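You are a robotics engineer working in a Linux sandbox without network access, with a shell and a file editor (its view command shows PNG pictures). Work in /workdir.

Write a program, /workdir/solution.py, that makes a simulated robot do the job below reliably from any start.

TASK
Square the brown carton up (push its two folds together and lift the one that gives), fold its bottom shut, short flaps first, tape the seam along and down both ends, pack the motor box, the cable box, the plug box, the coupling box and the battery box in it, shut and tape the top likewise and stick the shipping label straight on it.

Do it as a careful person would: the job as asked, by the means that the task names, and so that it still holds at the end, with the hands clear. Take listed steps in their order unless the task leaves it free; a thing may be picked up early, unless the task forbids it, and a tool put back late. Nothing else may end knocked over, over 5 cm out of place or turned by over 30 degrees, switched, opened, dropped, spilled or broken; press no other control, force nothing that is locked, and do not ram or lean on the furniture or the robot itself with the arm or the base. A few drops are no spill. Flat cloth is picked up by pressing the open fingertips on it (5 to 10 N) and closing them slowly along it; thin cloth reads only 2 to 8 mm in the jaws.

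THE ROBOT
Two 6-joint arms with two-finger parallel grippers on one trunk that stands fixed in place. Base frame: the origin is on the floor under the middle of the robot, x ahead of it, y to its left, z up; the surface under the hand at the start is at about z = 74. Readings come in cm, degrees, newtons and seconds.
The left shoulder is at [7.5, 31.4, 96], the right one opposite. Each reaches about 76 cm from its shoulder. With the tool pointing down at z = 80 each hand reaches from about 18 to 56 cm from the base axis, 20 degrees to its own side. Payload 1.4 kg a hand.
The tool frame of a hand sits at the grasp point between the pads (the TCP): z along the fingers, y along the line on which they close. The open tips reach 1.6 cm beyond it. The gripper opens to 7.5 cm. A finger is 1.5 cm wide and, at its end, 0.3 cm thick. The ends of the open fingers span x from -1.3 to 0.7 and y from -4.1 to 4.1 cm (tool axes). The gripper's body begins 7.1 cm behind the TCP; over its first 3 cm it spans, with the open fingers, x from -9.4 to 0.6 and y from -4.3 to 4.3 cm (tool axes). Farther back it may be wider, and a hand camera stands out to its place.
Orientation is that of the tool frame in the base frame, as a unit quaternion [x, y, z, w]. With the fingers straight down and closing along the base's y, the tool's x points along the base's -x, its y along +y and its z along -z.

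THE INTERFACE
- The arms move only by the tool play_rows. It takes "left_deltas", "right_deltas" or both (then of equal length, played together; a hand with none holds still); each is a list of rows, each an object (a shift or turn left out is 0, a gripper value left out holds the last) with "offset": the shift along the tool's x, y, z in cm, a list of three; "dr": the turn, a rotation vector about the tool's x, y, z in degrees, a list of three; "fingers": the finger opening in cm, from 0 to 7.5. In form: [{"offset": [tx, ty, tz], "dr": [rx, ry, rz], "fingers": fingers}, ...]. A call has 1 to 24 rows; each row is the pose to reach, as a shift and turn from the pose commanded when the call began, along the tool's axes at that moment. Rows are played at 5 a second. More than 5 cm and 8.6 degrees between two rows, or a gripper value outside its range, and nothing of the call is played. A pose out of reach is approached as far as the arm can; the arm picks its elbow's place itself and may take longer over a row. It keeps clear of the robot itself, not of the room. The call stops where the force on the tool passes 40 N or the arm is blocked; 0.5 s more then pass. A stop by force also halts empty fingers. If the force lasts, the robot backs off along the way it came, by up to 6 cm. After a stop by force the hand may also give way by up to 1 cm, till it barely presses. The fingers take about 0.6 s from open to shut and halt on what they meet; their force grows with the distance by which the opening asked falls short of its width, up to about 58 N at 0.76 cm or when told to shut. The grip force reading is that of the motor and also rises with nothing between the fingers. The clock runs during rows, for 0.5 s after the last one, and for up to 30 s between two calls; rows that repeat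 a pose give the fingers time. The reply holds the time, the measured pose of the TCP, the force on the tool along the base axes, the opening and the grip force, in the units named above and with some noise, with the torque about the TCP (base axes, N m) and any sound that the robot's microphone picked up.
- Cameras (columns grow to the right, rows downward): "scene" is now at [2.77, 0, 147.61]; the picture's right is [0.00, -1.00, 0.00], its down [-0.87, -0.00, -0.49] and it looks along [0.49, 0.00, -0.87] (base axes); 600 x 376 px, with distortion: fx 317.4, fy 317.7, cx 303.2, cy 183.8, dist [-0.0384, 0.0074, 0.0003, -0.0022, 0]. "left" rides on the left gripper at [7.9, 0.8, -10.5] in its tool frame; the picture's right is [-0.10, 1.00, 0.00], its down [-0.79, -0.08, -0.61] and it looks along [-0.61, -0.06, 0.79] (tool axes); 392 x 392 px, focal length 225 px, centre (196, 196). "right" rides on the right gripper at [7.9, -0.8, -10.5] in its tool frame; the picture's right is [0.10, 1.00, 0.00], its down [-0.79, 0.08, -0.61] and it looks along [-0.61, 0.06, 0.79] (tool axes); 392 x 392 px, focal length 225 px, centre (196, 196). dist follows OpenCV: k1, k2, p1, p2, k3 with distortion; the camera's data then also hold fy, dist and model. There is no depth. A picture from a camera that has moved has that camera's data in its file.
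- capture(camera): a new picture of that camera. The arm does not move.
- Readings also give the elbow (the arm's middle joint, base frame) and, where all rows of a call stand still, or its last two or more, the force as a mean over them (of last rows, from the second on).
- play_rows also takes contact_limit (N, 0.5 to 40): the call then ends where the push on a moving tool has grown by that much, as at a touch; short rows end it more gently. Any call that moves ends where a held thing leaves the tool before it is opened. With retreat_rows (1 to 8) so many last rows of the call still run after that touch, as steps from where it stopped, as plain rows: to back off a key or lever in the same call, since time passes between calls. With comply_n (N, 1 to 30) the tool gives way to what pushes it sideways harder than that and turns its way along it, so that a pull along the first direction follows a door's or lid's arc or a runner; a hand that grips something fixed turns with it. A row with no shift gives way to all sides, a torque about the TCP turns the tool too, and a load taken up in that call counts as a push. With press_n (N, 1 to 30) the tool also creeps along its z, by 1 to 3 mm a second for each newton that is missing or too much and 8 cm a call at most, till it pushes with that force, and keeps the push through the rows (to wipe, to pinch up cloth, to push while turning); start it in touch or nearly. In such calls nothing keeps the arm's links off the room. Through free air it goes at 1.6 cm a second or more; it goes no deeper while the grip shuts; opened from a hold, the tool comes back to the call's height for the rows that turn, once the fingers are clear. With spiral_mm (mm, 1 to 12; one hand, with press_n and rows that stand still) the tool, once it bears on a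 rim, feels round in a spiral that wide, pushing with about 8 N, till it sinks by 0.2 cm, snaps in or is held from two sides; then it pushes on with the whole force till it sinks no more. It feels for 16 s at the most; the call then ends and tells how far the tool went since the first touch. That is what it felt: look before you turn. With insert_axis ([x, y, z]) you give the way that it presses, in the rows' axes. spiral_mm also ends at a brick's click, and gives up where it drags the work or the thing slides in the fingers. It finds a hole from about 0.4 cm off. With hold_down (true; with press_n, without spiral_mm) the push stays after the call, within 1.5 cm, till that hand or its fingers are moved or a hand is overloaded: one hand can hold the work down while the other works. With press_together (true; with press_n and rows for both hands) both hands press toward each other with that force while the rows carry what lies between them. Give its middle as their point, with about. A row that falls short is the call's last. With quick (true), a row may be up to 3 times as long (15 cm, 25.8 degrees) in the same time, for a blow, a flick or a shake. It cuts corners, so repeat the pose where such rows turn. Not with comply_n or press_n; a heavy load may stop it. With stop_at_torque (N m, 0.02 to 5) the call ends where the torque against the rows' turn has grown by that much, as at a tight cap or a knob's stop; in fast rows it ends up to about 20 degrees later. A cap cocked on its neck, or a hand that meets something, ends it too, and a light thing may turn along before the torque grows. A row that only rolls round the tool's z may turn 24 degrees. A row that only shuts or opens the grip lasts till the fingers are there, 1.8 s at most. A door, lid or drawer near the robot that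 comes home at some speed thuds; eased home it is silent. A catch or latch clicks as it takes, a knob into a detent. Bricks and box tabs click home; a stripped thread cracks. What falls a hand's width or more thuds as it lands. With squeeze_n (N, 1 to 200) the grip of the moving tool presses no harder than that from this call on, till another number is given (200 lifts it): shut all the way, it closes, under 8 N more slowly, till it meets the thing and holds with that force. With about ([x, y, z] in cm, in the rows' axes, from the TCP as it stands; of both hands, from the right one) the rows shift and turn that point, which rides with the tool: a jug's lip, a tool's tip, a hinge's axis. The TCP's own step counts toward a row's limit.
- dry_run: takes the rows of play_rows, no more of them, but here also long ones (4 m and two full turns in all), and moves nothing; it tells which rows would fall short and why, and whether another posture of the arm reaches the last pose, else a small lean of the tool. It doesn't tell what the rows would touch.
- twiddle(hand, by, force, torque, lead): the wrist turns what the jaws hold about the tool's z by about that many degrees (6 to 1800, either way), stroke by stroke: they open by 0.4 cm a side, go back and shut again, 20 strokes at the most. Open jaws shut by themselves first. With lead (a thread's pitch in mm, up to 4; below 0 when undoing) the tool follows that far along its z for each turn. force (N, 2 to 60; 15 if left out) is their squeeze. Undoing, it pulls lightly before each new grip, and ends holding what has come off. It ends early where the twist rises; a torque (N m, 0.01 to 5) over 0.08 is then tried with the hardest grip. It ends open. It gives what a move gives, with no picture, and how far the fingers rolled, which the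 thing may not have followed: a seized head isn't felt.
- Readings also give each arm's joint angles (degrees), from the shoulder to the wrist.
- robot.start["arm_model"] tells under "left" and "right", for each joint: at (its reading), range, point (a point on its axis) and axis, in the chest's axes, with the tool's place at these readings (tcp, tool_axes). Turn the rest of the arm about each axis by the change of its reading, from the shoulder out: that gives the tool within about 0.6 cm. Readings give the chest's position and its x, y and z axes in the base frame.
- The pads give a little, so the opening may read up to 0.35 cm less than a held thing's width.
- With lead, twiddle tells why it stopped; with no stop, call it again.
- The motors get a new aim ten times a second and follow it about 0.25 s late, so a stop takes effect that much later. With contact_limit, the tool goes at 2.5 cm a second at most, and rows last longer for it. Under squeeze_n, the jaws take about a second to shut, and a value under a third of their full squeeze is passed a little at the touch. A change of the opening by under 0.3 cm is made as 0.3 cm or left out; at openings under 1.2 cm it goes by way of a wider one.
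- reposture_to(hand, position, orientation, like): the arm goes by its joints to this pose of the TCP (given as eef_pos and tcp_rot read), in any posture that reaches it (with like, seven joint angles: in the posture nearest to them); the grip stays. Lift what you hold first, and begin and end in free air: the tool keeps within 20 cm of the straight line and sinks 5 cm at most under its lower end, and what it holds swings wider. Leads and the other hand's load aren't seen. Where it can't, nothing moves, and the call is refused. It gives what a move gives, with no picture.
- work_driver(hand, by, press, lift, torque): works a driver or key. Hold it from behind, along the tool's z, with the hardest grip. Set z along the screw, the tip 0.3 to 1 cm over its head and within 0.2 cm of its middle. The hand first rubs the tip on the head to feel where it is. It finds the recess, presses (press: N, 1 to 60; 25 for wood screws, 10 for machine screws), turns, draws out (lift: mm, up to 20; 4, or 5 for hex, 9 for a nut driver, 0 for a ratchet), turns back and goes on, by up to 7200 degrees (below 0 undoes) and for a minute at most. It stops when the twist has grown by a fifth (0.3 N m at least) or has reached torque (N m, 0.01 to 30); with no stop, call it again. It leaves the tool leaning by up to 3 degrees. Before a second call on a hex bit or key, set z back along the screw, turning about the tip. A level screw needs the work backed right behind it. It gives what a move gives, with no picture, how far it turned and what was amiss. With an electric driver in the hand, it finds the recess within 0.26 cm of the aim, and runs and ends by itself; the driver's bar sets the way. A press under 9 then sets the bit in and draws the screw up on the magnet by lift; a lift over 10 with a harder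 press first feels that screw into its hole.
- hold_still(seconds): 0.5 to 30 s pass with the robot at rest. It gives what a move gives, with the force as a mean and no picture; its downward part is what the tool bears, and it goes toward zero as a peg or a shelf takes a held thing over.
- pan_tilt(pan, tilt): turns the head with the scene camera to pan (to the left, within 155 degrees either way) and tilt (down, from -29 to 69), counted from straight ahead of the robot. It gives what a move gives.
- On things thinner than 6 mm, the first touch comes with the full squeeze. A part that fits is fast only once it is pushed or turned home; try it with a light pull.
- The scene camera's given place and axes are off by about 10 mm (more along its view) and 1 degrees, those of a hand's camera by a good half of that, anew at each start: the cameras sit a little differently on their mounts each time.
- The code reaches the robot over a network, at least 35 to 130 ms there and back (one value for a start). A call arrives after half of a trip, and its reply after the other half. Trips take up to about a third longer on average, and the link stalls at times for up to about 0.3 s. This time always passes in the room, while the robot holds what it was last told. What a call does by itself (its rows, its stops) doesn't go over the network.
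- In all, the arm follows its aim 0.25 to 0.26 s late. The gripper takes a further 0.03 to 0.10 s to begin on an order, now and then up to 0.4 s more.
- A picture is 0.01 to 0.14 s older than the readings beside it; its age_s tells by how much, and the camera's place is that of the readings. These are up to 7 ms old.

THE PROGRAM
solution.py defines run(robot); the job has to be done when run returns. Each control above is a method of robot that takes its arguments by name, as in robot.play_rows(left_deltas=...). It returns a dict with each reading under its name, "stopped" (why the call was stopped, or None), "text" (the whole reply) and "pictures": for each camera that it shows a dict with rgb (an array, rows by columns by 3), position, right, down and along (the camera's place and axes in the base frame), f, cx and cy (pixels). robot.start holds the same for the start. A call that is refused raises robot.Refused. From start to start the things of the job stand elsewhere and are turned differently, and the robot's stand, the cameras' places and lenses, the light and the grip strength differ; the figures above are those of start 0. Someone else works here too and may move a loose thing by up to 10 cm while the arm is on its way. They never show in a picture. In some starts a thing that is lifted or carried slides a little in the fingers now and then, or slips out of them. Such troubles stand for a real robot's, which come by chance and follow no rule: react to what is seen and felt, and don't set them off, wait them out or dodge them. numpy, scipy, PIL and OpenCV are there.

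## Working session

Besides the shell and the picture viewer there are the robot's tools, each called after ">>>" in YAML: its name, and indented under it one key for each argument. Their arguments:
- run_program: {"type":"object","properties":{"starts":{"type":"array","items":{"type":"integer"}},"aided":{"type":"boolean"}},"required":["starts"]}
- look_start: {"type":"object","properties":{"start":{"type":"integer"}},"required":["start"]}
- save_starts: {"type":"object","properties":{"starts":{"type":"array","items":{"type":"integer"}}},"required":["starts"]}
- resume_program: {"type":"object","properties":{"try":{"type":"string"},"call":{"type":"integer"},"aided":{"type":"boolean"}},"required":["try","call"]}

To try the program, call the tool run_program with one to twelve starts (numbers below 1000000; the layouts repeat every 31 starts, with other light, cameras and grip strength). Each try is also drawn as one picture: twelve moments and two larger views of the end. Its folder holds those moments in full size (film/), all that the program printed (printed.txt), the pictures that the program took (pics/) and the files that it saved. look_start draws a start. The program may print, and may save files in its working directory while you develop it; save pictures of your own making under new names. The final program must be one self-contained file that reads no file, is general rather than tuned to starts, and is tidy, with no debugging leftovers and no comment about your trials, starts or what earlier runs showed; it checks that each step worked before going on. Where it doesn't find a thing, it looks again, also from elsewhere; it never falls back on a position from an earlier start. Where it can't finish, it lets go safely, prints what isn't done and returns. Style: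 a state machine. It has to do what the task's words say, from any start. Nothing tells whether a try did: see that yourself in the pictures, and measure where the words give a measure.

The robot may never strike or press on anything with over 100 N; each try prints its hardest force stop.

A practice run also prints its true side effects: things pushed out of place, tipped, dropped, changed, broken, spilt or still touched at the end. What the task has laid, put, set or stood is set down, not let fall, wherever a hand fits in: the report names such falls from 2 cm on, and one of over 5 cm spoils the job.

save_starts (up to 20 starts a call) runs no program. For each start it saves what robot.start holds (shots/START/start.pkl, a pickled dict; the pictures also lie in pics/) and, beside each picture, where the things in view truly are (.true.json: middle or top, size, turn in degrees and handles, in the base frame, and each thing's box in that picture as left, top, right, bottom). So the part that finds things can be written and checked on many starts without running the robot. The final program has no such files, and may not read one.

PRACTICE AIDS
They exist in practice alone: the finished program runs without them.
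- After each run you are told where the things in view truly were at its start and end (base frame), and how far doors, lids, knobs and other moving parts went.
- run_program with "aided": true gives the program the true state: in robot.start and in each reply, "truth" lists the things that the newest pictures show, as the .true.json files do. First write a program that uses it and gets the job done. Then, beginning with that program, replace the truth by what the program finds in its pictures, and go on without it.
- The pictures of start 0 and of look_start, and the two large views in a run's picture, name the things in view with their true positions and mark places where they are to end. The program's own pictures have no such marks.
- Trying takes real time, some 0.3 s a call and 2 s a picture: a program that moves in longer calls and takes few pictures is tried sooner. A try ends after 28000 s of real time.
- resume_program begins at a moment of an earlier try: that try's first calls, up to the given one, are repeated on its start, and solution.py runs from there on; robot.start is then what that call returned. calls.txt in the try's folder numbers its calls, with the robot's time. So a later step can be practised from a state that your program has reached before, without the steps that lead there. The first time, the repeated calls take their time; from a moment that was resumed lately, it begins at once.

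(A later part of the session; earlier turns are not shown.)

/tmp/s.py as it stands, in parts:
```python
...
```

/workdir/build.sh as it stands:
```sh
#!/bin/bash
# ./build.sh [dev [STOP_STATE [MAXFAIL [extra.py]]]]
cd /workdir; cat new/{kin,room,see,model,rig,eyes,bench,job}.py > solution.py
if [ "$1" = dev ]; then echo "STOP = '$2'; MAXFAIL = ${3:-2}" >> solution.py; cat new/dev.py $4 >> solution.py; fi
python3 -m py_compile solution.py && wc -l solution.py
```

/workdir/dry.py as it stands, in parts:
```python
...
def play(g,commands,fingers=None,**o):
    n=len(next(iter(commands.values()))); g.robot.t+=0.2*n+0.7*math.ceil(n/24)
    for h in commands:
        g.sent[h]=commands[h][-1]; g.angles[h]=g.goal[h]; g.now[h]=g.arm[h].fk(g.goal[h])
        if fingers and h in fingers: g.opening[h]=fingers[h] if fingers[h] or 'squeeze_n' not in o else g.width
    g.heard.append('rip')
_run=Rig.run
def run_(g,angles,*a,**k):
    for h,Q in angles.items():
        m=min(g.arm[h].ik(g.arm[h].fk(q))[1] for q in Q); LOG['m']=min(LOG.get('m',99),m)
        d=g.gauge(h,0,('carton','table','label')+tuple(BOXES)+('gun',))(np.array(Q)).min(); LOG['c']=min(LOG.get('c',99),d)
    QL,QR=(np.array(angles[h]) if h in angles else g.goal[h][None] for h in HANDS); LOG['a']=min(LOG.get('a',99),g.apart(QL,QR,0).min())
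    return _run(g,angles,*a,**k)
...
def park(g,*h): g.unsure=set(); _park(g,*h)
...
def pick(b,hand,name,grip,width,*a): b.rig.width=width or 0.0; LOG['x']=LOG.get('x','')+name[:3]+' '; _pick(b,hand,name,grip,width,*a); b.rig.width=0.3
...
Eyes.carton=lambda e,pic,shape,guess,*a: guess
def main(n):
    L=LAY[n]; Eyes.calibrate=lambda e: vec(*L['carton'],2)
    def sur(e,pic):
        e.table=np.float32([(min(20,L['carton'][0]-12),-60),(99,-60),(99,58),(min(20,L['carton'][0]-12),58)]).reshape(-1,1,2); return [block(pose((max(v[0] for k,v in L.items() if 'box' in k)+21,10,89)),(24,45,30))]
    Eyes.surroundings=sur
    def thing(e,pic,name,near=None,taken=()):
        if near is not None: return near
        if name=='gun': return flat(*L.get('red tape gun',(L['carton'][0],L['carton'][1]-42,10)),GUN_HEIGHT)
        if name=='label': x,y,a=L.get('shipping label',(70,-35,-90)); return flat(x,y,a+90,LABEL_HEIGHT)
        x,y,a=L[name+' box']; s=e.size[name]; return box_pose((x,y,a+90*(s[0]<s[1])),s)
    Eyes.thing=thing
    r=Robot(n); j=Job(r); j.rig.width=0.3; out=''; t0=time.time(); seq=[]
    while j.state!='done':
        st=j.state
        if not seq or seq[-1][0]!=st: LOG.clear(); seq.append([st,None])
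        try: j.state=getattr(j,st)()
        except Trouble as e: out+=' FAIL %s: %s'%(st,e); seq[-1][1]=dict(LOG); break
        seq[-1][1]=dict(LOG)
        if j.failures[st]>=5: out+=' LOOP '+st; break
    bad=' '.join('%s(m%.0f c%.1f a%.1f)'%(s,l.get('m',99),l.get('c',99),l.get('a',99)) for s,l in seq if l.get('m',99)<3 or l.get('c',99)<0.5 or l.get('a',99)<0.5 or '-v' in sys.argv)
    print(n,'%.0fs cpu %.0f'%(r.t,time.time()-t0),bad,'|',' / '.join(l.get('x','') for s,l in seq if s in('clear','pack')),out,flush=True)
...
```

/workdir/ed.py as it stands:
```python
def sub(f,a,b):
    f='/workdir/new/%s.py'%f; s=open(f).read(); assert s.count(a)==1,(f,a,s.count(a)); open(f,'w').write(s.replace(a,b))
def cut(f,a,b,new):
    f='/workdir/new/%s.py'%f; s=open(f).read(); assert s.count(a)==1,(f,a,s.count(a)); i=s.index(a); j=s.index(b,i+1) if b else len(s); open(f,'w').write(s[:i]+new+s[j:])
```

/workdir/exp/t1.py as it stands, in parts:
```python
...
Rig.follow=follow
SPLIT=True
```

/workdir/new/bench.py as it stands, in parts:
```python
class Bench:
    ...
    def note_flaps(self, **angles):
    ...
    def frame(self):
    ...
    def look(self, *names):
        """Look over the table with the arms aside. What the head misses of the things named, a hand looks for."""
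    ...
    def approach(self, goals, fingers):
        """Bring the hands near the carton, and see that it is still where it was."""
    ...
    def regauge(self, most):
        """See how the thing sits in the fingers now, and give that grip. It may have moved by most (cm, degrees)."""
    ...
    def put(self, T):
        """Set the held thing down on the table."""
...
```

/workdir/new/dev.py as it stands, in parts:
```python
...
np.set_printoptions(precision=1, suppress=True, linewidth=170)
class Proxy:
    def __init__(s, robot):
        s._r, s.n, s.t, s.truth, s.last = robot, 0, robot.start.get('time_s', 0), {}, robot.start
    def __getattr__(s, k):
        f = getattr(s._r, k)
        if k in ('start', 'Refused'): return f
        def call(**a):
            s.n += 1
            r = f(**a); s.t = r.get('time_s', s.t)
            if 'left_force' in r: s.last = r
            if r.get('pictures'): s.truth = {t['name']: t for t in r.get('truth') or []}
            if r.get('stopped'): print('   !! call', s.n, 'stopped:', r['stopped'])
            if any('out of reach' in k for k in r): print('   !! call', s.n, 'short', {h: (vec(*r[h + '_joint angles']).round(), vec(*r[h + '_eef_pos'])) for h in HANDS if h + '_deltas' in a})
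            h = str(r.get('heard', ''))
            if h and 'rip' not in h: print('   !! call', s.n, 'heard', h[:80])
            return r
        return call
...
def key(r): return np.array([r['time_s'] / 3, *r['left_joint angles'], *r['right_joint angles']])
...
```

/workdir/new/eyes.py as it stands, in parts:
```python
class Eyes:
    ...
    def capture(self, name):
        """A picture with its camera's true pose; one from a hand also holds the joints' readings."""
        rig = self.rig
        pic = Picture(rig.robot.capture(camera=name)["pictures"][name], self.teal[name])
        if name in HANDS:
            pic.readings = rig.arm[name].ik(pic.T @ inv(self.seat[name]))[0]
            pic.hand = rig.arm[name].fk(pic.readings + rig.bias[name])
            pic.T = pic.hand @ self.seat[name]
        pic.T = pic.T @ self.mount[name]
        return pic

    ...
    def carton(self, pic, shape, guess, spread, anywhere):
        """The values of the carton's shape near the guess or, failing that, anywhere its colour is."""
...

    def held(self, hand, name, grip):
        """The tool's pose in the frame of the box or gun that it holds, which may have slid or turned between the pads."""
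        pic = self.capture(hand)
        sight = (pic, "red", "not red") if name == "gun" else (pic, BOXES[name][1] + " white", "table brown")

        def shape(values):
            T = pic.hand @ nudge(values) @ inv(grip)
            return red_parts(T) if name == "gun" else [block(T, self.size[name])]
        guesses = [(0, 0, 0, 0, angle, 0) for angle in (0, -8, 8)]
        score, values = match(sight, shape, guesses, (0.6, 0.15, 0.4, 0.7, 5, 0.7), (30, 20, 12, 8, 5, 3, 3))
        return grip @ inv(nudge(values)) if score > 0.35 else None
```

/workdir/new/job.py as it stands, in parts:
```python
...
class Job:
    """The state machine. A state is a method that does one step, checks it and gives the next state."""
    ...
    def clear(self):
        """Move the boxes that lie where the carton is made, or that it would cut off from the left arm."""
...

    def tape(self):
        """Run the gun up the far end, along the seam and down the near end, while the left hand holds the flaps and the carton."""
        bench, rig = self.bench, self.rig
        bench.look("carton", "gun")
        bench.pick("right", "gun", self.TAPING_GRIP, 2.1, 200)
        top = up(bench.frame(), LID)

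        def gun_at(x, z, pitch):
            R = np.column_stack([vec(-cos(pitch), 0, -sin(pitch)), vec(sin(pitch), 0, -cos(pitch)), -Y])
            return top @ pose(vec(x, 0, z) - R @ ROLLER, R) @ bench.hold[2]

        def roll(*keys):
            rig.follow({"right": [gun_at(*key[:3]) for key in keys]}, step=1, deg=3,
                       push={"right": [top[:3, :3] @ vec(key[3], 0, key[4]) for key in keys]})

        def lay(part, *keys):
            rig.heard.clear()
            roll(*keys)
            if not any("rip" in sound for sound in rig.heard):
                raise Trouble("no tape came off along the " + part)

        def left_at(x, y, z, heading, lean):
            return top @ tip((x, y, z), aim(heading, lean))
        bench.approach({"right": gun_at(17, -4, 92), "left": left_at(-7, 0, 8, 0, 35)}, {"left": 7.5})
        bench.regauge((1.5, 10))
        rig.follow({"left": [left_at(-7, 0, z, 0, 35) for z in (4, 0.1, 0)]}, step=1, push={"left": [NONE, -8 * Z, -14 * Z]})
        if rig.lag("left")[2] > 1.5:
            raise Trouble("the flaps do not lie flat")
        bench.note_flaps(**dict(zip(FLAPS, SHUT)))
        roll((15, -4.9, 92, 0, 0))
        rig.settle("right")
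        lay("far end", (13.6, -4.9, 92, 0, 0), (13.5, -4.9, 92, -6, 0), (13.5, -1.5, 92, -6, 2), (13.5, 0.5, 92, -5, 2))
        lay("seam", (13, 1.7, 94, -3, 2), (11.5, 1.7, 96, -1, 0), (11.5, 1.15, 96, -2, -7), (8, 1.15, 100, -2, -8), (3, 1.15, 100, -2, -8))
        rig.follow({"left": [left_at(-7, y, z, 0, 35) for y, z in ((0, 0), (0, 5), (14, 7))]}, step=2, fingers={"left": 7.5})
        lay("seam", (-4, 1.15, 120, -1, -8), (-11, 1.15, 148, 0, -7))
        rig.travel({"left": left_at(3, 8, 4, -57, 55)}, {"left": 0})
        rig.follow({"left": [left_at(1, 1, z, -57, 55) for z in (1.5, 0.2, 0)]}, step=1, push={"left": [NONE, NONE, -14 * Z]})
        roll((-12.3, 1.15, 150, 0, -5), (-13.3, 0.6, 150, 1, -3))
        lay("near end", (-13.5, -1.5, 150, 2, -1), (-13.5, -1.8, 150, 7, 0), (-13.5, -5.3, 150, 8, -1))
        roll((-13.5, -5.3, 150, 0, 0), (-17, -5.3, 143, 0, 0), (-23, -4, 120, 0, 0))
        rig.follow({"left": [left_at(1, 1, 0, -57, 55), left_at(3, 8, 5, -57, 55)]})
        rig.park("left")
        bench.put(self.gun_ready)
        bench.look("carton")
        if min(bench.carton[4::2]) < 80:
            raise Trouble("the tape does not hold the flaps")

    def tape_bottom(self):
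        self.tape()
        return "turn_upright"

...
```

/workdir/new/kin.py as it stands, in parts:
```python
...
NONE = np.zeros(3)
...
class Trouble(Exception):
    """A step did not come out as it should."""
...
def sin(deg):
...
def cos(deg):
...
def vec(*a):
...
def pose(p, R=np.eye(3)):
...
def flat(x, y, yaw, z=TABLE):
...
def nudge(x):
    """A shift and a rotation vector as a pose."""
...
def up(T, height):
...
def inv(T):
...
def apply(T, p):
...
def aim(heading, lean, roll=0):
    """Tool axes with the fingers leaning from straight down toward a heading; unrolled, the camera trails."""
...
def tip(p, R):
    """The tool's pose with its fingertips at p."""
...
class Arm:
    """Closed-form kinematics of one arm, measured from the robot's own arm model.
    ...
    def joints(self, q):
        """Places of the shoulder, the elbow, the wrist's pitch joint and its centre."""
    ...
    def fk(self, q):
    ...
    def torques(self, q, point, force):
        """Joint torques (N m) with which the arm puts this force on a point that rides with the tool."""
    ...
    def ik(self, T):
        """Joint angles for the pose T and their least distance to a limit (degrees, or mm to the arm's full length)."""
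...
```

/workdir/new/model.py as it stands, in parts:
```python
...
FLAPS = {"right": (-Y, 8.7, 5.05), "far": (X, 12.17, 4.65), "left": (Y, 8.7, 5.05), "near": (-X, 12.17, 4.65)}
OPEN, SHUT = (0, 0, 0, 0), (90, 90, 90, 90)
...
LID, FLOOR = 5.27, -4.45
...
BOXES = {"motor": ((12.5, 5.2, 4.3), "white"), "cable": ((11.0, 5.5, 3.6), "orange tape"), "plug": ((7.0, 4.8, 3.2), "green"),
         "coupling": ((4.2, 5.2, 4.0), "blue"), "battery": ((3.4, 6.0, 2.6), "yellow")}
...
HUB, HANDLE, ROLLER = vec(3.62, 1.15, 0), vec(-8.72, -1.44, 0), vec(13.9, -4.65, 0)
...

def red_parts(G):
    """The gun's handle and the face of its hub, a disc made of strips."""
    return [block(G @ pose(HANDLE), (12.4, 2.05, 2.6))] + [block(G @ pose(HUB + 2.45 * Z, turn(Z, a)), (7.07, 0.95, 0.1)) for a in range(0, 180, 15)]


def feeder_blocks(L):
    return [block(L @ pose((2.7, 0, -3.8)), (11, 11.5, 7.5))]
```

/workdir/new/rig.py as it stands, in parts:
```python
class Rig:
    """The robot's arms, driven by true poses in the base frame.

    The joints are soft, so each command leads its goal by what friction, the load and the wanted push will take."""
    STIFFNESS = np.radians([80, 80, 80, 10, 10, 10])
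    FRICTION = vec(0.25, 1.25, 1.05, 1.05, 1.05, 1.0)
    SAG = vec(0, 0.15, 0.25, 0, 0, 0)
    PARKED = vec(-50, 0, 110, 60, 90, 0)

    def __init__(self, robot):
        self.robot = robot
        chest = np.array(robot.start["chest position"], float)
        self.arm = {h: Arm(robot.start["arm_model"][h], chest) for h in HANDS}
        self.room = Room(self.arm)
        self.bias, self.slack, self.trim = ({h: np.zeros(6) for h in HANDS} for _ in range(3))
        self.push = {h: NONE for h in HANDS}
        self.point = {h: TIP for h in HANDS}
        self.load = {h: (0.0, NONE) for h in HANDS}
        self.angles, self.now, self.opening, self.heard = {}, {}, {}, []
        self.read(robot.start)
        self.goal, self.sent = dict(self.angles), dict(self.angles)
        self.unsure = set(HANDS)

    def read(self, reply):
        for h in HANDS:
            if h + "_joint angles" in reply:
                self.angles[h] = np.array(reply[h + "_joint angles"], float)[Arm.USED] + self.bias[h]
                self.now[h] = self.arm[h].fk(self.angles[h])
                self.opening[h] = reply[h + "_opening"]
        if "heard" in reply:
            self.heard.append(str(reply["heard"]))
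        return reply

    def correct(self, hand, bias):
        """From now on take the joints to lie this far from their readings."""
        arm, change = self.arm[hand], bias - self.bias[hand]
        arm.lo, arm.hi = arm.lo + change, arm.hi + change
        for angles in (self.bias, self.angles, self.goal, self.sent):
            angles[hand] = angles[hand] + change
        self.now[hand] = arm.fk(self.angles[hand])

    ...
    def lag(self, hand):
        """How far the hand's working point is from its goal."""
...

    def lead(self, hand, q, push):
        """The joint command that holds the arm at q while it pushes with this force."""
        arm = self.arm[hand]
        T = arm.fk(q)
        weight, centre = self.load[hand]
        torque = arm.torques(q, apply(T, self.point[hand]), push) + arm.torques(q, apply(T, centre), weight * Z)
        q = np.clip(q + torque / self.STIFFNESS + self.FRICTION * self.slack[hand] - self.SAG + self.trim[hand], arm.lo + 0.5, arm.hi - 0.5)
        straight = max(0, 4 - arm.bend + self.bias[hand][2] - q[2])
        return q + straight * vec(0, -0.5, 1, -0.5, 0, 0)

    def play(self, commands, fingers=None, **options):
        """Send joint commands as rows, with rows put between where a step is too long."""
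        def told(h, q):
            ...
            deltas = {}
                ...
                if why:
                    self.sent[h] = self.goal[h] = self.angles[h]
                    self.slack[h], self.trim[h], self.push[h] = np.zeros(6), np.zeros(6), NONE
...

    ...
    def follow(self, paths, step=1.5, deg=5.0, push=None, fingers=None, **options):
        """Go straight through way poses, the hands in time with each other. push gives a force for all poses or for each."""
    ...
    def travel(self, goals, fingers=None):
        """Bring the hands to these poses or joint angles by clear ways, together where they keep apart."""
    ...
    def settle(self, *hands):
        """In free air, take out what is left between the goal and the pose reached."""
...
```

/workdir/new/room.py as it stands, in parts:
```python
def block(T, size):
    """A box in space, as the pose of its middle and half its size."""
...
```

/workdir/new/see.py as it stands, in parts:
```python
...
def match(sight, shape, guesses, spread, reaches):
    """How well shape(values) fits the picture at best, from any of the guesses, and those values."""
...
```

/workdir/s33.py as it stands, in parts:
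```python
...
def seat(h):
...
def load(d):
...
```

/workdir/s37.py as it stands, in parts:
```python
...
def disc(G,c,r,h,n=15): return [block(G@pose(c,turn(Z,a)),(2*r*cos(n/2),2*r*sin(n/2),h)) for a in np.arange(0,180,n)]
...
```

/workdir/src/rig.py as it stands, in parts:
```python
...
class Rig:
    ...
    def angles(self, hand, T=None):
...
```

```bash
cd /workdir; python3 - <<'E'
from ed import *
sub('rig','''    PARKED =''','''    FLEX, PLAY = vec(0, 0.08, 0.1, 0.35, 0.35, 0.3), vec(0.15, 0.1, 0.03, 0.08, 0.12, 0.05)
    PARKED =''')
sub('rig','''        self.angles, self.now, self.opening, self.heard = {}, {}, {}, []
        self.read(robot.start)
        self.goal, self.sent = dict(self.angles), dict(self.angles)
''','''        self.motors, self.angles, self.now, self.opening, self.heard = {}, {}, {}, {}, []
        self.read(robot.start)
        self.goal, self.sent = dict(self.angles), dict(self.motors)
''')
sub('rig','''                self.angles[h] = np.array(reply[h + "_joint angles"], float)[Arm.USED] + self.bias[h]
''','''                self.motors[h] = np.array(reply[h + "_joint angles"], float)[Arm.USED] + self.bias[h]
                self.angles[h] = self.motors[h] + self.give(h, self.motors[h])
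''')
sub('rig','for angles in (self.bias, self.angles, self.goal, self.sent):','for angles in (self.bias, self.motors, self.angles, self.goal, self.sent):')
cut('rig','    def lead(self, hand, q, push):','        straight =','''    def burden(self, hand, q):
        """The joint torques that bear the load."""
        arm, (weight, centre) = self.arm[hand], self.load[hand]
        return arm.torques(q, apply(arm.fk(q), centre), weight * Z)

    def give(self, hand, q):
        """How far the links lie from the motors' angles: they bend under their own weight and the load, and trail by their play."""
        arm = self.arm[hand]
        own = arm.torques(q, apply(arm.fk(q), (-2, 0, -11)), 7.5 * Z) + arm.torques(q, arm.joints(q)[1:3].mean(0), 18 * Z) * (0, 1, 1, 0, 0, 0)
        return -self.FLEX * (own + self.burden(hand, q)) - self.PLAY * self.slack[hand]

    def lead(self, hand, q, push):
        """The joint command that holds the arm at q while it pushes with this force."""
        arm = self.arm[hand]
        torque = arm.torques(q, apply(arm.fk(q), self.point[hand]), push) + self.burden(hand, q)
        ahead = torque / self.STIFFNESS + self.FRICTION * self.slack[hand] - self.SAG - self.give(hand, q) + self.trim[hand]
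        q = np.clip(q + ahead, arm.lo + 0.5, arm.hi - 0.5)
''')
sub('rig','self.sent[h] = self.goal[h] = self.angles[h]','self.sent[h], self.goal[h] = self.motors[h], self.angles[h]')
sub('eyes','''            pic.readings = rig.arm[name].ik(pic.T @ inv(self.seat[name]))[0]
''','''            q = rig.arm[name].ik(pic.T @ inv(self.seat[name]))[0]
            pic.readings = q + rig.give(name, q)
''')
cut('eyes','    def held(self, hand','',"""    def held(self, hand, name, grip):
        \"\"\"The tool's pose in the frame of the box or gun that it holds, which may have slid or turned between the pads.\"\"\"
        pic = self.capture(hand)
        sight = (pic, "orange tape yellow", "not orange tape yellow red") if name == "gun" else (pic, BOXES[name][1] + " white", "table brown")

        def shape(values):
            T = pic.hand @ nudge(values) @ inv(grip)
            return disc(T @ pose(HUB), 5.33, 4.8) if name == "gun" else [block(T, self.size[name])]
        guesses = [(0, 0, 0, 0, angle, 0) for angle in (0, -8, 8)]
        score, values = match(sight, shape, guesses, (0.6, 0.15, 0.4, 0.7, 5, 0.7), (30, 20, 12, 8, 5, 3, 3))
        return grip @ inv(nudge(values)) if score > 0.35 else None
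""")
cut('model','def red_parts(G):','def feeder_blocks','''def disc(T, radius, height):
    """A disc, made of strips."""
    return [block(T @ flat(0, 0, angle, 0), (2 * radius * cos(5), 2 * radius * sin(5), height)) for angle in range(0, 180, 10)]


def red_parts(G):
    """The gun's handle and the face of its hub."""
    return [block(G @ pose(HANDLE), (12.4, 2.05, 2.6))] + disc(G @ pose(HUB + 2.45 * Z), 3.56, 0.1)


''')
cut('job','    def tape(self):','    def tape_bottom','''    def tape(self):
        """Run the gun up the far end, along the seam and down the near end, while the left hand holds the flaps and the carton."""
        bench, rig = self.bench, self.rig
        bench.look("carton", "gun")
        bench.pick("right", "gun", self.TAPING_GRIP, 2.1, 200)
        top, drift = up(bench.frame(), LID), np.zeros(3)

        def gun_at(x, z, pitch):
            R = np.column_stack([vec(-cos(pitch), 0, -sin(pitch)), vec(sin(pitch), 0, -cos(pitch)), -Y])
            return top @ pose(vec(x, 0, z) - drift - R @ ROLLER, R) @ bench.hold[2]

        def roll(*keys):
            """A key gives the roller's place along the seam and over the top, the gun's pitch, and the push along and up. Gives the height reached."""
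            rig.follow({"right": [gun_at(*key[:3]) for key in keys]}, step=1, deg=3,
                       push={"right": [top[:3, :3] @ vec(key[3], 0, key[4]) for key in keys]})
            _, aside, height = apply(inv(top) @ rig.now["right"], rig.point["right"])
            drift[1] = np.clip(drift[1] + 0.6 * aside, -1, 1)
            return height

        def lay(part, *keys):
            rig.heard.clear()
            if abs(roll(*keys) - keys[-1][1]) > 1.5 or not any("rip" in sound for sound in rig.heard):
                raise Trouble("no tape came off along the " + part)

        def left_at(x, y, z, heading, lean):
            return top @ tip((x, y, z), aim(heading, lean))
        bench.approach({"right": gun_at(17, -4, 92), "left": left_at(-7, 0, 8, 0, 35)}, {"left": 7.5})
        bench.regauge((1.5, 10))
        rig.follow({"left": [left_at(-7, 0, z, 0, 35) for z in (4, 0.1, 0)]}, step=1, push={"left": [NONE, -8 * Z, -14 * Z]})
        if rig.lag("left")[2] > 1.5:
            raise Trouble("the flaps do not lie flat")
        bench.note_flaps(**dict(zip(FLAPS, SHUT)))
        roll((15, -5.3, 92, 0, 0))
        rig.settle("right")
        lay("far end", (13.6, -5.3, 92, 0, 0), (13.5, -5.3, 92, -6, 0), (13.5, -1.2, 92, -6, 1))
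        roll((13.5, -0.6, 92, -3, 1), (13.3, 1.2, 93, -1.5, 1), (12, 1.6, 95, -0.5, 0))
        lay("seam", (11.7, 1.15, 96, -0.5, -7), (8, 1.15, 100, -1, -8), (2, 1.15, 100, -1, -8))
        rig.follow({"left": [left_at(-7, y, z, 0, 35) for y, z in ((0, 0), (0, 5), (14, 7))]}, step=2, fingers={"left": 7.5})
        lay("seam", (-4, 1.15, 120, -1, -8))
        lay("seam", (-10.5, 1.15, 148, -1, -7))
        rig.travel({"left": left_at(3, 8, 4, -57, 55)}, {"left": 0})
        rig.follow({"left": [left_at(1, 1, z, -57, 55) for z in (1.5, 0.2, 0)]}, step=1, push={"left": [NONE, NONE, -14 * Z]})
        roll((-11.5, 1.15, 150, -1, -6))
        if not any(roll((-13, 0.8, 150, -0.7 * pull, -3)) < 0.6 for pull in range(1, 7)):
            raise Trouble("the roller does not come over the edge")
        roll((-13.7, -1.2, 150, 0.5, -1), (-13.5, -1.6, 150, 7, -0.5))
        lay("near end", (-13.5, -5.5, 150, 8, -1))
        roll((-13.5, -5.5, 150, 0, 0), (-17, -5.3, 143, 0, 0), (-23, -4, 120, 0, 0))
        rig.follow({"left": [left_at(1, 1, 0, -57, 55), left_at(3, 8, 5, -57, 55)]})
        rig.park("left")
        bench.put(self.gun_ready)
        bench.look("carton")
        if min(bench.carton[4::2]) < 80:
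            raise Trouble("the tape does not hold the flaps")

''')
s=open('dry.py').read().replace("g.heard.append('rip')","g.heard.append('rip'); g.motors=dict(g.sent)").replace("def run_(g,angles,*a,**k):","Rig.lag=lambda g,h: NONE\ndef run_(g,angles,*a,**k):")
s=s.replace("lambda e: vec","lambda e: vec").replace("or l.get('c',99)<0.5 or l.get('a',99)<0.5","or l.get('c',99)<-3 or l.get('a',99)<0")
s=s.replace("    for h,Q in angles.items():\n","    for h,Q in angles.items():\n",1)
open('dry.py','w').write(s)
E
sed -i 's/rig.now\["right"\], rig.point\["right"\])$/rig.now["right"], rig.point["right"])/' new/job.py
python3 - <<'E'
s=open('/workdir/dry.py').read()
s=s.replace("def main(n):","exec(__import__('textwrap').dedent(open('new/job.py').read().split('    def tape(self):')[1].split('    def tape_bottom')[0].join(('    def tape(self):',''))).replace('< 0.6 for','< 0.9 for')); Job.tape=tape\ndef main(n):")
open('/workdir/dry.py','w').write(s)
E
(python3 dry.py 0 1 2 3 4 5 6 7 8 9 > /tmp/d0 2>&1 & python3 dry.py 10 11 12 13 14 15 16 17 18 19 > /tmp/d1 2>&1; wait); cat /tmp/d0 /tmp/d1
```

```text
0 786s cpu 13  | mot cab bat plu  / mot cab plu cou bat  
1 740s cpu 11  | cou cab  / mot cab plu cou bat  
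2 801s cpu 12  | cab bat cou hook-plu plu  / mot cab plu cou bat  
3 850s cpu 14  | plu mot bat hook-cab hook-cou cou  / mot cab cab plu cou bat  
4 791s cpu 13  | cou bat plu cab  / mot cab plu cou bat  
5 763s cpu 11  | plu cou bat  / mot cab plu cou bat  
6 793s cpu 12  | mot cou bat plu  / mot cab plu cou bat  
7 424s cpu 7  | bat hook-plu hook-plu hook-cou cou  / mot cab   FAIL pack: the plug box cannot be got at
8 89s cpu 2  | mot plu hook-cab   FAIL clear: the cable box cannot be got at
9 794s cpu 12  | cou cab bat  / mot cab plu plu cou bat  
10 765s cpu 12  | cab cou bat  / mot cab plu cou bat  
11 117s cpu 3  | cou plu bat hook-cab   FAIL clear: the cable box cannot be got at
12 810s cpu 13 square(m1 c2.3 a18.9) | mot bat plu  / mot cab cab plu cou cou bat  
13 713s cpu 10  | bat  / mot cab plu cou bat  
14 68s cpu 2  | cou hook-plu   FAIL clear: the plug box cannot be got at
15 802s cpu 15 tape_bottom(m22 c-3.5 a0.4) tape_top(m22 c-3.5 a1.2) | cab plu  / mot mot cab plu cou bat bat  
16 785s cpu 12  | mot plu hook-bat bat  / mot cab plu cou bat  
17 759s cpu 12  | cou cab bat  / mot cab plu cou bat  
18 778s cpu 12  | mot plu hook-bat bat  / mot cab plu cou bat  
19 754s cpu 12  | cou bat plu  / mot cab plu cou bat  
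```

```bash
cd /workdir; python3 - <<'E'
from ed import *
sub('dev','class Proxy:','''import builtins
def print(*a, **k):
    s = ' '.join(str(x) for x in a)
    with open('log.txt', 'a') as f: f.write(s + '\\n')
    if s[0] == '[': builtins.print(s.split(' cpu')[0].replace(' t=', '/')[1:].replace('] ', ' '), end='; ')
    elif s[0] != ' ' or '!!' in s: builtins.print(s)
class Proxy:''')
s=open('exp/t1.py').read().replace('SPLIT=True','SPLIT=False'); open('exp/t1.py','w').write(s)
E
./build.sh dev none 3 exp/t1.py
```

```text
1874 solution.py
```

>>> run_program:
  starts: [48,32,33,35]
  aided: true

```text
start 48: the program ran to its end; ended at 460 s after 282 calls; force stops 1, the hardest at 40 N; side effects: none; picture: runs/071_start48/film.png
truly, at the start (base frame, cm): brown carton middle [39.0, 8.5, 74.2], turned -90.0 degrees; motor box middle [26.4, 36.3, 76.1], turned -177.0 degrees; brown carton inside top [34.5, 8.5, 82.8], turned -90.0 degrees; cable box middle [61.4, 12.4, 75.8], turned 146.0 degrees; plug box middle [38.8, 33.5, 75.6], turned -85.0 degrees; coupling box middle [60.5, 40.1, 76.0], turned -95.0 degrees; battery box middle [65.4, 28.4, 75.3], turned -27.0 degrees; shipping label middle [64.5, -33.0, 81.5], turned -90.0 degrees; brown carton back bottom flap middle [29.6, -8.5, 75.2], turned to 0.0 degrees (shut 90.0, open 0.0); brown carton front bottom flap middle [29.6, 8.5, 74.2], turned to 0.0 degrees (shut 90.0, open 0.0); brown carton left bottom flap middle [30.0, 12.0, 74.9], turned to 0.0 degrees (shut 90.0, open 0.0); brown carton back wall middle [39.0, -8.5, 75.2], turned to 178.0 degrees (shut 90.0, open 0.0); brown carton left wall middle [39.0, 12.0, 74.9], turned to 2.0 degrees (shut 90.0, open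 0.0); brown carton left top flap middle [48.0, 12.0, 74.9], turned to 0.0 degrees (shut 90.0, open 0.0); brown carton back top flap middle [48.4, -8.5, 75.2], turned to 0.0 degrees (shut 90.0, open 0.0); brown carton front top flap middle [48.4, 8.5, 74.2], turned to 0.0 degrees (shut 90.0, open 0.0)
truly, at the end (base frame, cm): brown carton middle [45.8, -3.4, 87.6], turned -24.0 degrees; motor box middle [26.4, 36.3, 76.1], turned -177.0 degrees; brown carton inside top [49.3, 4.5, 92.1], turned -24.0 degrees; cable box middle [40.8, 48.1, 75.8], turned -152.0 degrees; plug box middle [38.8, 33.5, 75.6], turned -85.0 degrees; coupling box middle [60.5, 40.1, 76.0], turned -95.0 degrees; battery box middle [51.2, 33.2, 75.3], turned -86.0 degrees; shipping label middle [64.5, -33.0, 81.5], turned -90.0 degrees; red tape gun middle [30.8, -39.7, 76.9], turned 35.0 degrees
truly, parts that move: brown carton back bottom flap turns from 90 (shut) to 0 (open) degrees: 0 at the start, 0 to 0.1 on the way, 0.1 at the end; brown carton front bottom flap turns from 90 (shut) to 0 (open) degrees: 0 at the start, 0 to 0.1 on the way, -0 at the end; brown carton left bottom flap turns from 90 (shut) to 0 (open) degrees: 0 at the start, 0 to 1.5 on the way, 1.2 at the end; brown carton back wall turns from 90 (shut) to 0 (open) degrees: 178 at the start, 45 to 178 on the way, 116.7 at the end; brown carton left wall turns from 90 (shut) to 0 (open) degrees: 2 at the start, 2 to 135 on the way, 63.3 at the end; brown carton left top flap turns from 90 (shut) to 0 (open) degrees: 0 at the start, 0 to 0 on the way, -0 at the end; brown carton back top flap turns from 90 (shut) to 0 (open) degrees: 0 at the start, 0 to 1 on the way, 0.4 at the end; brown carton front top flap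 turns from 90 (shut) to 0 (open) degrees: 0 at the start, -0.1 to 0.4 on the way, 0.4 at the end
1/1 survey; 60/104 stage_gun; 82/133 clear; 102/162 clear; 124/192 clear; 127/199 square;    !! call 133 stopped: stopped in row 5 (left hand): the force on the tool passed its limit at 40 N (the readings are from after the stop); the commanded pose is now the measured one
Could not square the carton up: a move was cut short (stopped in row 5 (left hand): the force on the tool passed its limit at 40 N (the readings are from after the stop); the commanded pose is now the measured one).
141/219 square; 159/255 turn_over; 176/282 bottom_short; Could not fold the bottom's short flaps: the left hand cannot reach [70. 15. 92.].
211/338 bottom_short; Could not fold the bottom's short flaps: the left hand cannot reach [55. 10. 91.].
   !! call 275 short {'left': (array([  6.,  52.,   0.,  56.,  50.,  44., -18.]), array([55.9, 13.3, 90.7]))}
282/460 bottom_short;

start 32: the program ran to its end; ended at 408 s after 245 calls; force stops 0; side effects: none; picture: runs/071_start32/film.png
truly, at the start (base frame, cm): brown carton middle [32.0, 8.1, 74.2], turned -65.0 degrees; motor box middle [36.8, 47.3, 76.1], turned 42.0 degrees; brown carton inside top [28.0, 6.2, 82.8], turned -65.0 degrees; cable box middle [59.9, 19.9, 75.8], turned 18.0 degrees; plug box middle [49.3, 43.7, 75.6], turned 51.0 degrees; coupling box middle [38.1, 34.2, 76.0], turned -124.0 degrees; battery box middle [47.3, 25.8, 75.3], turned -122.0 degrees; shipping label middle [64.1, -33.0, 81.5], turned -90.0 degrees; brown carton front bottom flap middle [23.5, 4.1, 74.2], turned to 0.0 degrees (shut 90.0, open 0.0); brown carton left bottom flap middle [22.4, 7.5, 74.9], turned to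 0.0 degrees (shut 90.0, open 0.0); brown carton back bottom flap middle [30.7, -11.3, 75.2], turned to 0.0 degrees (shut 90.0, open 0.0); brown carton left wall middle [30.5, 11.3, 74.9], turned to 2.0 degrees (shut 90.0, open 0.0); brown carton back wall middle [39.2, -7.3, 75.2], turned to 178.0 degrees (shut 90.0, open 0.0); brown carton left top flap middle [38.7, 15.1, 74.9], turned to 0.0 degrees (shut 90.0, open 0.0); brown carton front top flap middle [40.5, 12.1, 74.2], turned to 0.0 degrees (shut 90.0, open 0.0); brown carton back top flap middle [47.7, -3.3, 75.2], turned to 0.0 degrees (shut 90.0, open 0.0)
truly, at the end (base frame, cm): brown carton middle [44.6, 2.2, 88.8], turned -64.0 degrees; motor box middle [36.8, 47.3, 76.1], turned 42.0 degrees; cable box middle [28.0, 55.7, 75.8], turned 51.0 degrees; plug box middle [49.3, 43.7, 75.6], turned 51.0 degrees; coupling box middle [57.8, 33.0, 76.0], turned -87.0 degrees; battery box middle [47.3, 25.8, 75.3], turned -122.0 degrees; shipping label middle [64.1, -33.0, 81.5], turned -90.0 degrees; red tape gun middle [37.9, -37.2, 76.9], turned 43.0 degrees; brown carton right top flap middle [43.7, -16.9, 81.6], turned to -0.8 degrees (shut 90.0, open 0.0)
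truly, parts that move: brown carton front bottom flap turns from 90 (shut) to 0 (open) degrees: 0 at the start, 0 to 3.9 on the way, 1.5 at the end; brown carton left bottom flap turns from 90 (shut) to 0 (open) degrees: 0 at the start, -2.8 to 2.9 on the way, -1.3 at the end; brown carton back bottom flap turns from 90 (shut) to 0 (open) degrees: 0 at the start, -0.5 to 3.2 on the way, 1.3 at the end; brown carton left wall turns from 90 (shut) to 0 (open) degrees: 2 at the start, 2 to 135 on the way, 56.6 at the end; brown carton back wall turns from 90 (shut) to 0 (open) degrees: 178 at the start, 45 to 178 on the way, 123.4 at the end; brown carton left top flap turns from 90 (shut) to 0 (open) degrees: 0 at the start, 0 to 0 on the way, -0 at the end; brown carton front top flap turns from 90 (shut) to 0 (open) degrees: 0 at the start, 0 to 1 on the way, 1 at the end; brown carton back top flap turns from 90 (shut) to 0 (open) degrees: 0 at the start, 0 to 3.5 on the way, 1.1 at the end
1/1 survey; 59/96 stage_gun; 85/130 clear; 107/158 clear; 130/192 clear; 133/196 square; 151/232 turn_over; Could not stand the carton bottom up: the carton is not to be seen.
207/340 turn_over; Could not stand the carton bottom up: the left hand cannot reach [ 52. -21.  89.].
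224/373 turn_over; Could not stand the carton bottom up: the left hand cannot reach [ 55. -19.  89.].
245/408 turn_over;

start 33: the program ran to its end; ended at 435 s after 266 calls; force stops 1, the hardest at 40 N; side effects: none; picture: runs/071_start33/film.png
truly, at the start (base frame, cm): brown carton middle [39.1, -0.8, 74.2], turned -94.0 degrees; motor box middle [37.0, 40.0, 76.1], turned 100.0 degrees; brown carton inside top [34.6, -0.5, 82.8], turned -94.0 degrees; cable box middle [37.5, 25.2, 75.8], turned 104.0 degrees; plug box middle [65.6, 19.0, 75.6], turned -58.0 degrees; coupling box middle [60.8, 7.0, 76.0], turned -154.0 degrees; battery box middle [61.8, 29.9, 75.3], turned 89.0 degrees; shipping label middle [64.5, -38.0, 81.5], turned -90.0 degrees; brown carton front bottom flap middle [29.7, -0.1, 74.2], turned to 0.0 degrees (shut 90.0, open 0.0); brown carton left bottom flap middle [30.4, 3.3, 74.9], turned to 0.0 degrees (shut 90.0, open 0.0); brown carton back bottom flap middle [28.6, -17.1, 75.2], turned to 0.0 degrees (shut 90.0, open 0.0); brown carton left wall middle [39.3, 2.7, 74.9], turned to 2.0 degrees (shut 90.0, open 0.0); brown carton back wall middle [38.0, -17.7, 75.2], turned to 178.0 degrees (shut 90.0, open 0.0); brown carton front top flap middle [48.5, -1.4, 74.2], turned to 0.0 degrees (shut 90.0, open 0.0); brown carton left top flap middle [48.3, 2.1, 74.9], turned to 0.0 degrees (shut 90.0, open 0.0); brown carton back top flap middle [47.3, -18.3, 75.2], turned to 0.0 degrees (shut 90.0, open 0.0)
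truly, at the end (base frame, cm): brown carton middle [36.6, -2.6, 87.6], turned -53.0 degrees; motor box middle [43.8, 39.7, 76.1], turned 104.0 degrees; brown carton inside top [43.5, 2.7, 92.1], turned -53.0 degrees; cable box middle [28.5, 27.0, 75.8], turned -38.0 degrees; plug box middle [56.2, 44.6, 75.6], turned 16.0 degrees; coupling box middle [39.1, 53.2, 76.0], turned -54.0 degrees; battery box middle [58.4, 34.0, 75.3], turned 96.0 degrees; shipping label middle [64.5, -38.0, 81.5], turned -90.0 degrees; red tape gun middle [42.1, -54.5, 76.9], turned 36.0 degrees; brown carton left bottom flap middle [37.8, 8.9, 96.6], turned to 0.3 degrees (shut 90.0, open 0.0)
truly, parts that move: brown carton front bottom flap turns from 90 (shut) to 0 (open) degrees: 0 at the start, 0 to 0.3 on the way, 0.3 at the end; brown carton left bottom flap turns from 90 (shut) to 0 (open) degrees: 0 at the start, 0 to 0.3 on the way, 0.3 at the end; brown carton back bottom flap turns from 90 (shut) to 0 (open) degrees: 0 at the start, 0 to 0.1 on the way, 0.1 at the end; brown carton left wall turns from 90 (shut) to 0 (open) degrees: 2 at the start, 2 to 135 on the way, 63.6 at the end; brown carton back wall turns from 90 (shut) to 0 (open) degrees: 178 at the start, 45 to 178 on the way, 116.4 at the end; brown carton front top flap turns from 90 (shut) to 0 (open) degrees: 0 at the start, 0 to 0.1 on the way, 0 at the end; brown carton left top flap turns from 90 (shut) to 0 (open) degrees: 0 at the start, 0 to 0 on the way, -0 at the end; brown carton back top flap turns from 90 (shut) to 0 (open) degrees: 0 at the start, 0 to 1.5 on the way, 1.5 at the end
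1/1 survey; 60/105 stage_gun; 81/136 clear; 101/166 clear; 125/199 clear; 149/238 clear; 162/260 clear; 187/295 clear; 190/300 square;    !! call 201 stopped: stopped in row 4 (left hand): the force on the tool passed its limit at 40 N (the readings are from after the stop); the commanded pose is now the measured one
Could not square the carton up: a move was cut short (stopped in row 4 (left hand): the force on the tool passed its limit at 40 N (the readings are from after the stop); the commanded pose is now the measured one).
209/326 square; 226/361 turn_over; 252/408 bottom_short; Could not fold the bottom's short flaps: the left hand cannot reach [ 32. -10.  94.].
266/434 bottom_short;

start 35: the program ran to its end; ended at 444 s after 292 calls; force stops 0; side effects: none; picture: runs/071_start35/film.png
truly, at the start (base frame, cm): motor box middle [52.5, 30.9, 76.1], turned -37.0 degrees; brown carton inside top [44.6, -3.7, 82.8], turned -104.0 degrees; cable box middle [71.6, 4.0, 75.8], turned 166.0 degrees; plug box middle [71.5, 19.3, 75.6], turned -166.0 degrees; coupling box middle [43.9, 15.3, 76.0], turned -162.0 degrees; battery box middle [60.0, 20.5, 75.3], turned -16.0 degrees; brown carton back bottom flap middle [35.5, -18.9, 75.2], turned to 0.0 degrees (shut 90.0, open 0.0); brown carton front bottom flap middle [39.8, -2.4, 74.2], turned to 0.0 degrees (shut 90.0, open 0.0); brown carton back wall middle [44.6, -21.2, 75.2], turned to 178.0 degrees (shut 90.0, open 0.0); brown carton left bottom flap middle [41.0, 0.9, 74.9], turned to 0.0 degrees (shut 90.0, open 0.0); brown carton left wall middle [49.7, -1.4, 74.9], turned to 2.0 degrees (shut 90.0, open 0.0); brown carton back top flap middle [53.7, -23.6, 75.2],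 turned to 0.0 degrees (shut 90.0, open 0.0); brown carton front top flap middle [58.0, -7.1, 74.2], turned to 0.0 degrees (shut 90.0, open 0.0); brown carton left top flap middle [58.5, -3.6, 74.9], turned to 0.0 degrees (shut 90.0, open 0.0)
truly, at the end (base frame, cm): brown carton middle [40.8, -10.1, 87.6], turned -39.0 degrees; motor box middle [52.5, 30.9, 76.1], turned -37.0 degrees; brown carton inside top [46.3, -3.4, 92.1], turned -39.0 degrees; cable box middle [43.5, 49.2, 75.8], turned 178.0 degrees; plug box middle [57.7, 44.2, 75.6], turned 169.0 degrees; coupling box middle [38.1, 28.1, 76.0], turned -93.0 degrees; battery box middle [40.1, 39.6, 75.3], turned -74.0 degrees; shipping label middle [78.3, -35.9, 81.5], turned -92.0 degrees; red tape gun middle [41.5, -52.0, 76.9], turned 35.0 degrees
truly, parts that move: brown carton back bottom flap turns from 90 (shut) to 0 (open) degrees: 0 at the start, 0 to 0.1 on the way, 0.1 at the end; brown carton front bottom flap turns from 90 (shut) to 0 (open) degrees: 0 at the start, 0 to 0.3 on the way, 0.2 at the end; brown carton back wall turns from 90 (shut) to 0 (open) degrees: 178 at the start, 45 to 178 on the way, 105.5 at the end; brown carton left bottom flap turns from 90 (shut) to 0 (open) degrees: 0 at the start, 0 to 0.1 on the way, 0.1 at the end; brown carton left wall turns from 90 (shut) to 0 (open) degrees: 2 at the start, 2 to 135 on the way, 74.5 at the end; brown carton back top flap turns from 90 (shut) to 0 (open) degrees: 0 at the start, 0 to 1.1 on the way, 1.1 at the end; brown carton front top flap turns from 90 (shut) to 0 (open) degrees: 0 at the start, 0 to 0.2 on the way, 0.2 at the end; brown carton left top flap turns from 90 (shut) to 0 (open) degrees: 0 at the start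, 0 to 0.3 on the way, 0.3 at the end
1/1 survey; 59/94 stage_gun; 85/128 clear;    !! call 98 stopped: stopped in row 6 (left hand): the held thing left the tool; the commanded pose is now the measured one
Could not make room for the carton: a move was cut short (stopped in row 6 (left hand): the held thing left the tool; the commanded pose is now the measured one).
114/168 clear; 136/198 clear; 160/231 clear; 185/268 clear; 200/296 clear; 223/328 clear; 226/332 square; 243/368 turn_over; 260/396 bottom_short; Could not fold the bottom's short flaps: the left hand cannot reach [54.  4. 91.].
276/420 bottom_short; Could not fold the bottom's short flaps: the left hand cannot reach [54.  4. 91.].
292/444 bottom_short;
```

```bash
cd /workdir; ls; wc -l new/*.py; ls runs | tail -20; cat build.sh
```

```text
__pycache__
an1.py
build.sh
calibdata.pkl
dry.py
ed.py
exp
lastpics.py
layouts.pkl
layouts.py
mk.sh
mock.py
montage.py
new
nt.py
pics
plot.py
runs
s10.py
s11.py
s12.py
s13.py
s14.py
s15.py
s16.py
s17.py
s18.py
s19.py
s2.py
s20.py
s21.py
s22.py
s23.py
s24.py
s25.py
s26.py
s27.py
s28.py
s29.py
s3.py
s30.py
s31.py
s32.py
s33.py
s34.py
s35.py
s36.py
s37.py
s38.py
s4.py
s5.py
s6.py
s7.py
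s8.py
s9.py
search1.py
shots
sight.py
solution.py
src
start0
tools.py
view
  149 new/bench.py
  117 new/dev.py
  190 new/eyes.py
  584 new/job.py
  199 new/kin.py
   78 new/model.py
  244 new/rig.py
  116 new/room.py
  177 new/see.py
 1854 total
059_start48
060_start48
061_start48
062_start48
063_start33
063_start36
063_start48
064_start48
065_start32
065_start33
065_start48
066_start32
066_start33
066_start35
066_start48
070_start48
071_start32
071_start33
071_start35
071_start48
#!/bin/bash
# ./build.sh [dev [STOP_STATE [MAXFAIL [extra.py]]]]
cd /workdir; cat new/{kin,room,see,model,rig,eyes,bench,job}.py > solution.py
if [ "$1" = dev ]; then echo "STOP = '$2'; MAXFAIL = ${3:-2}" >> solution.py; cat new/dev.py $4 >> solution.py; fi
python3 -m py_compile solution.py && wc -l solution.py
```

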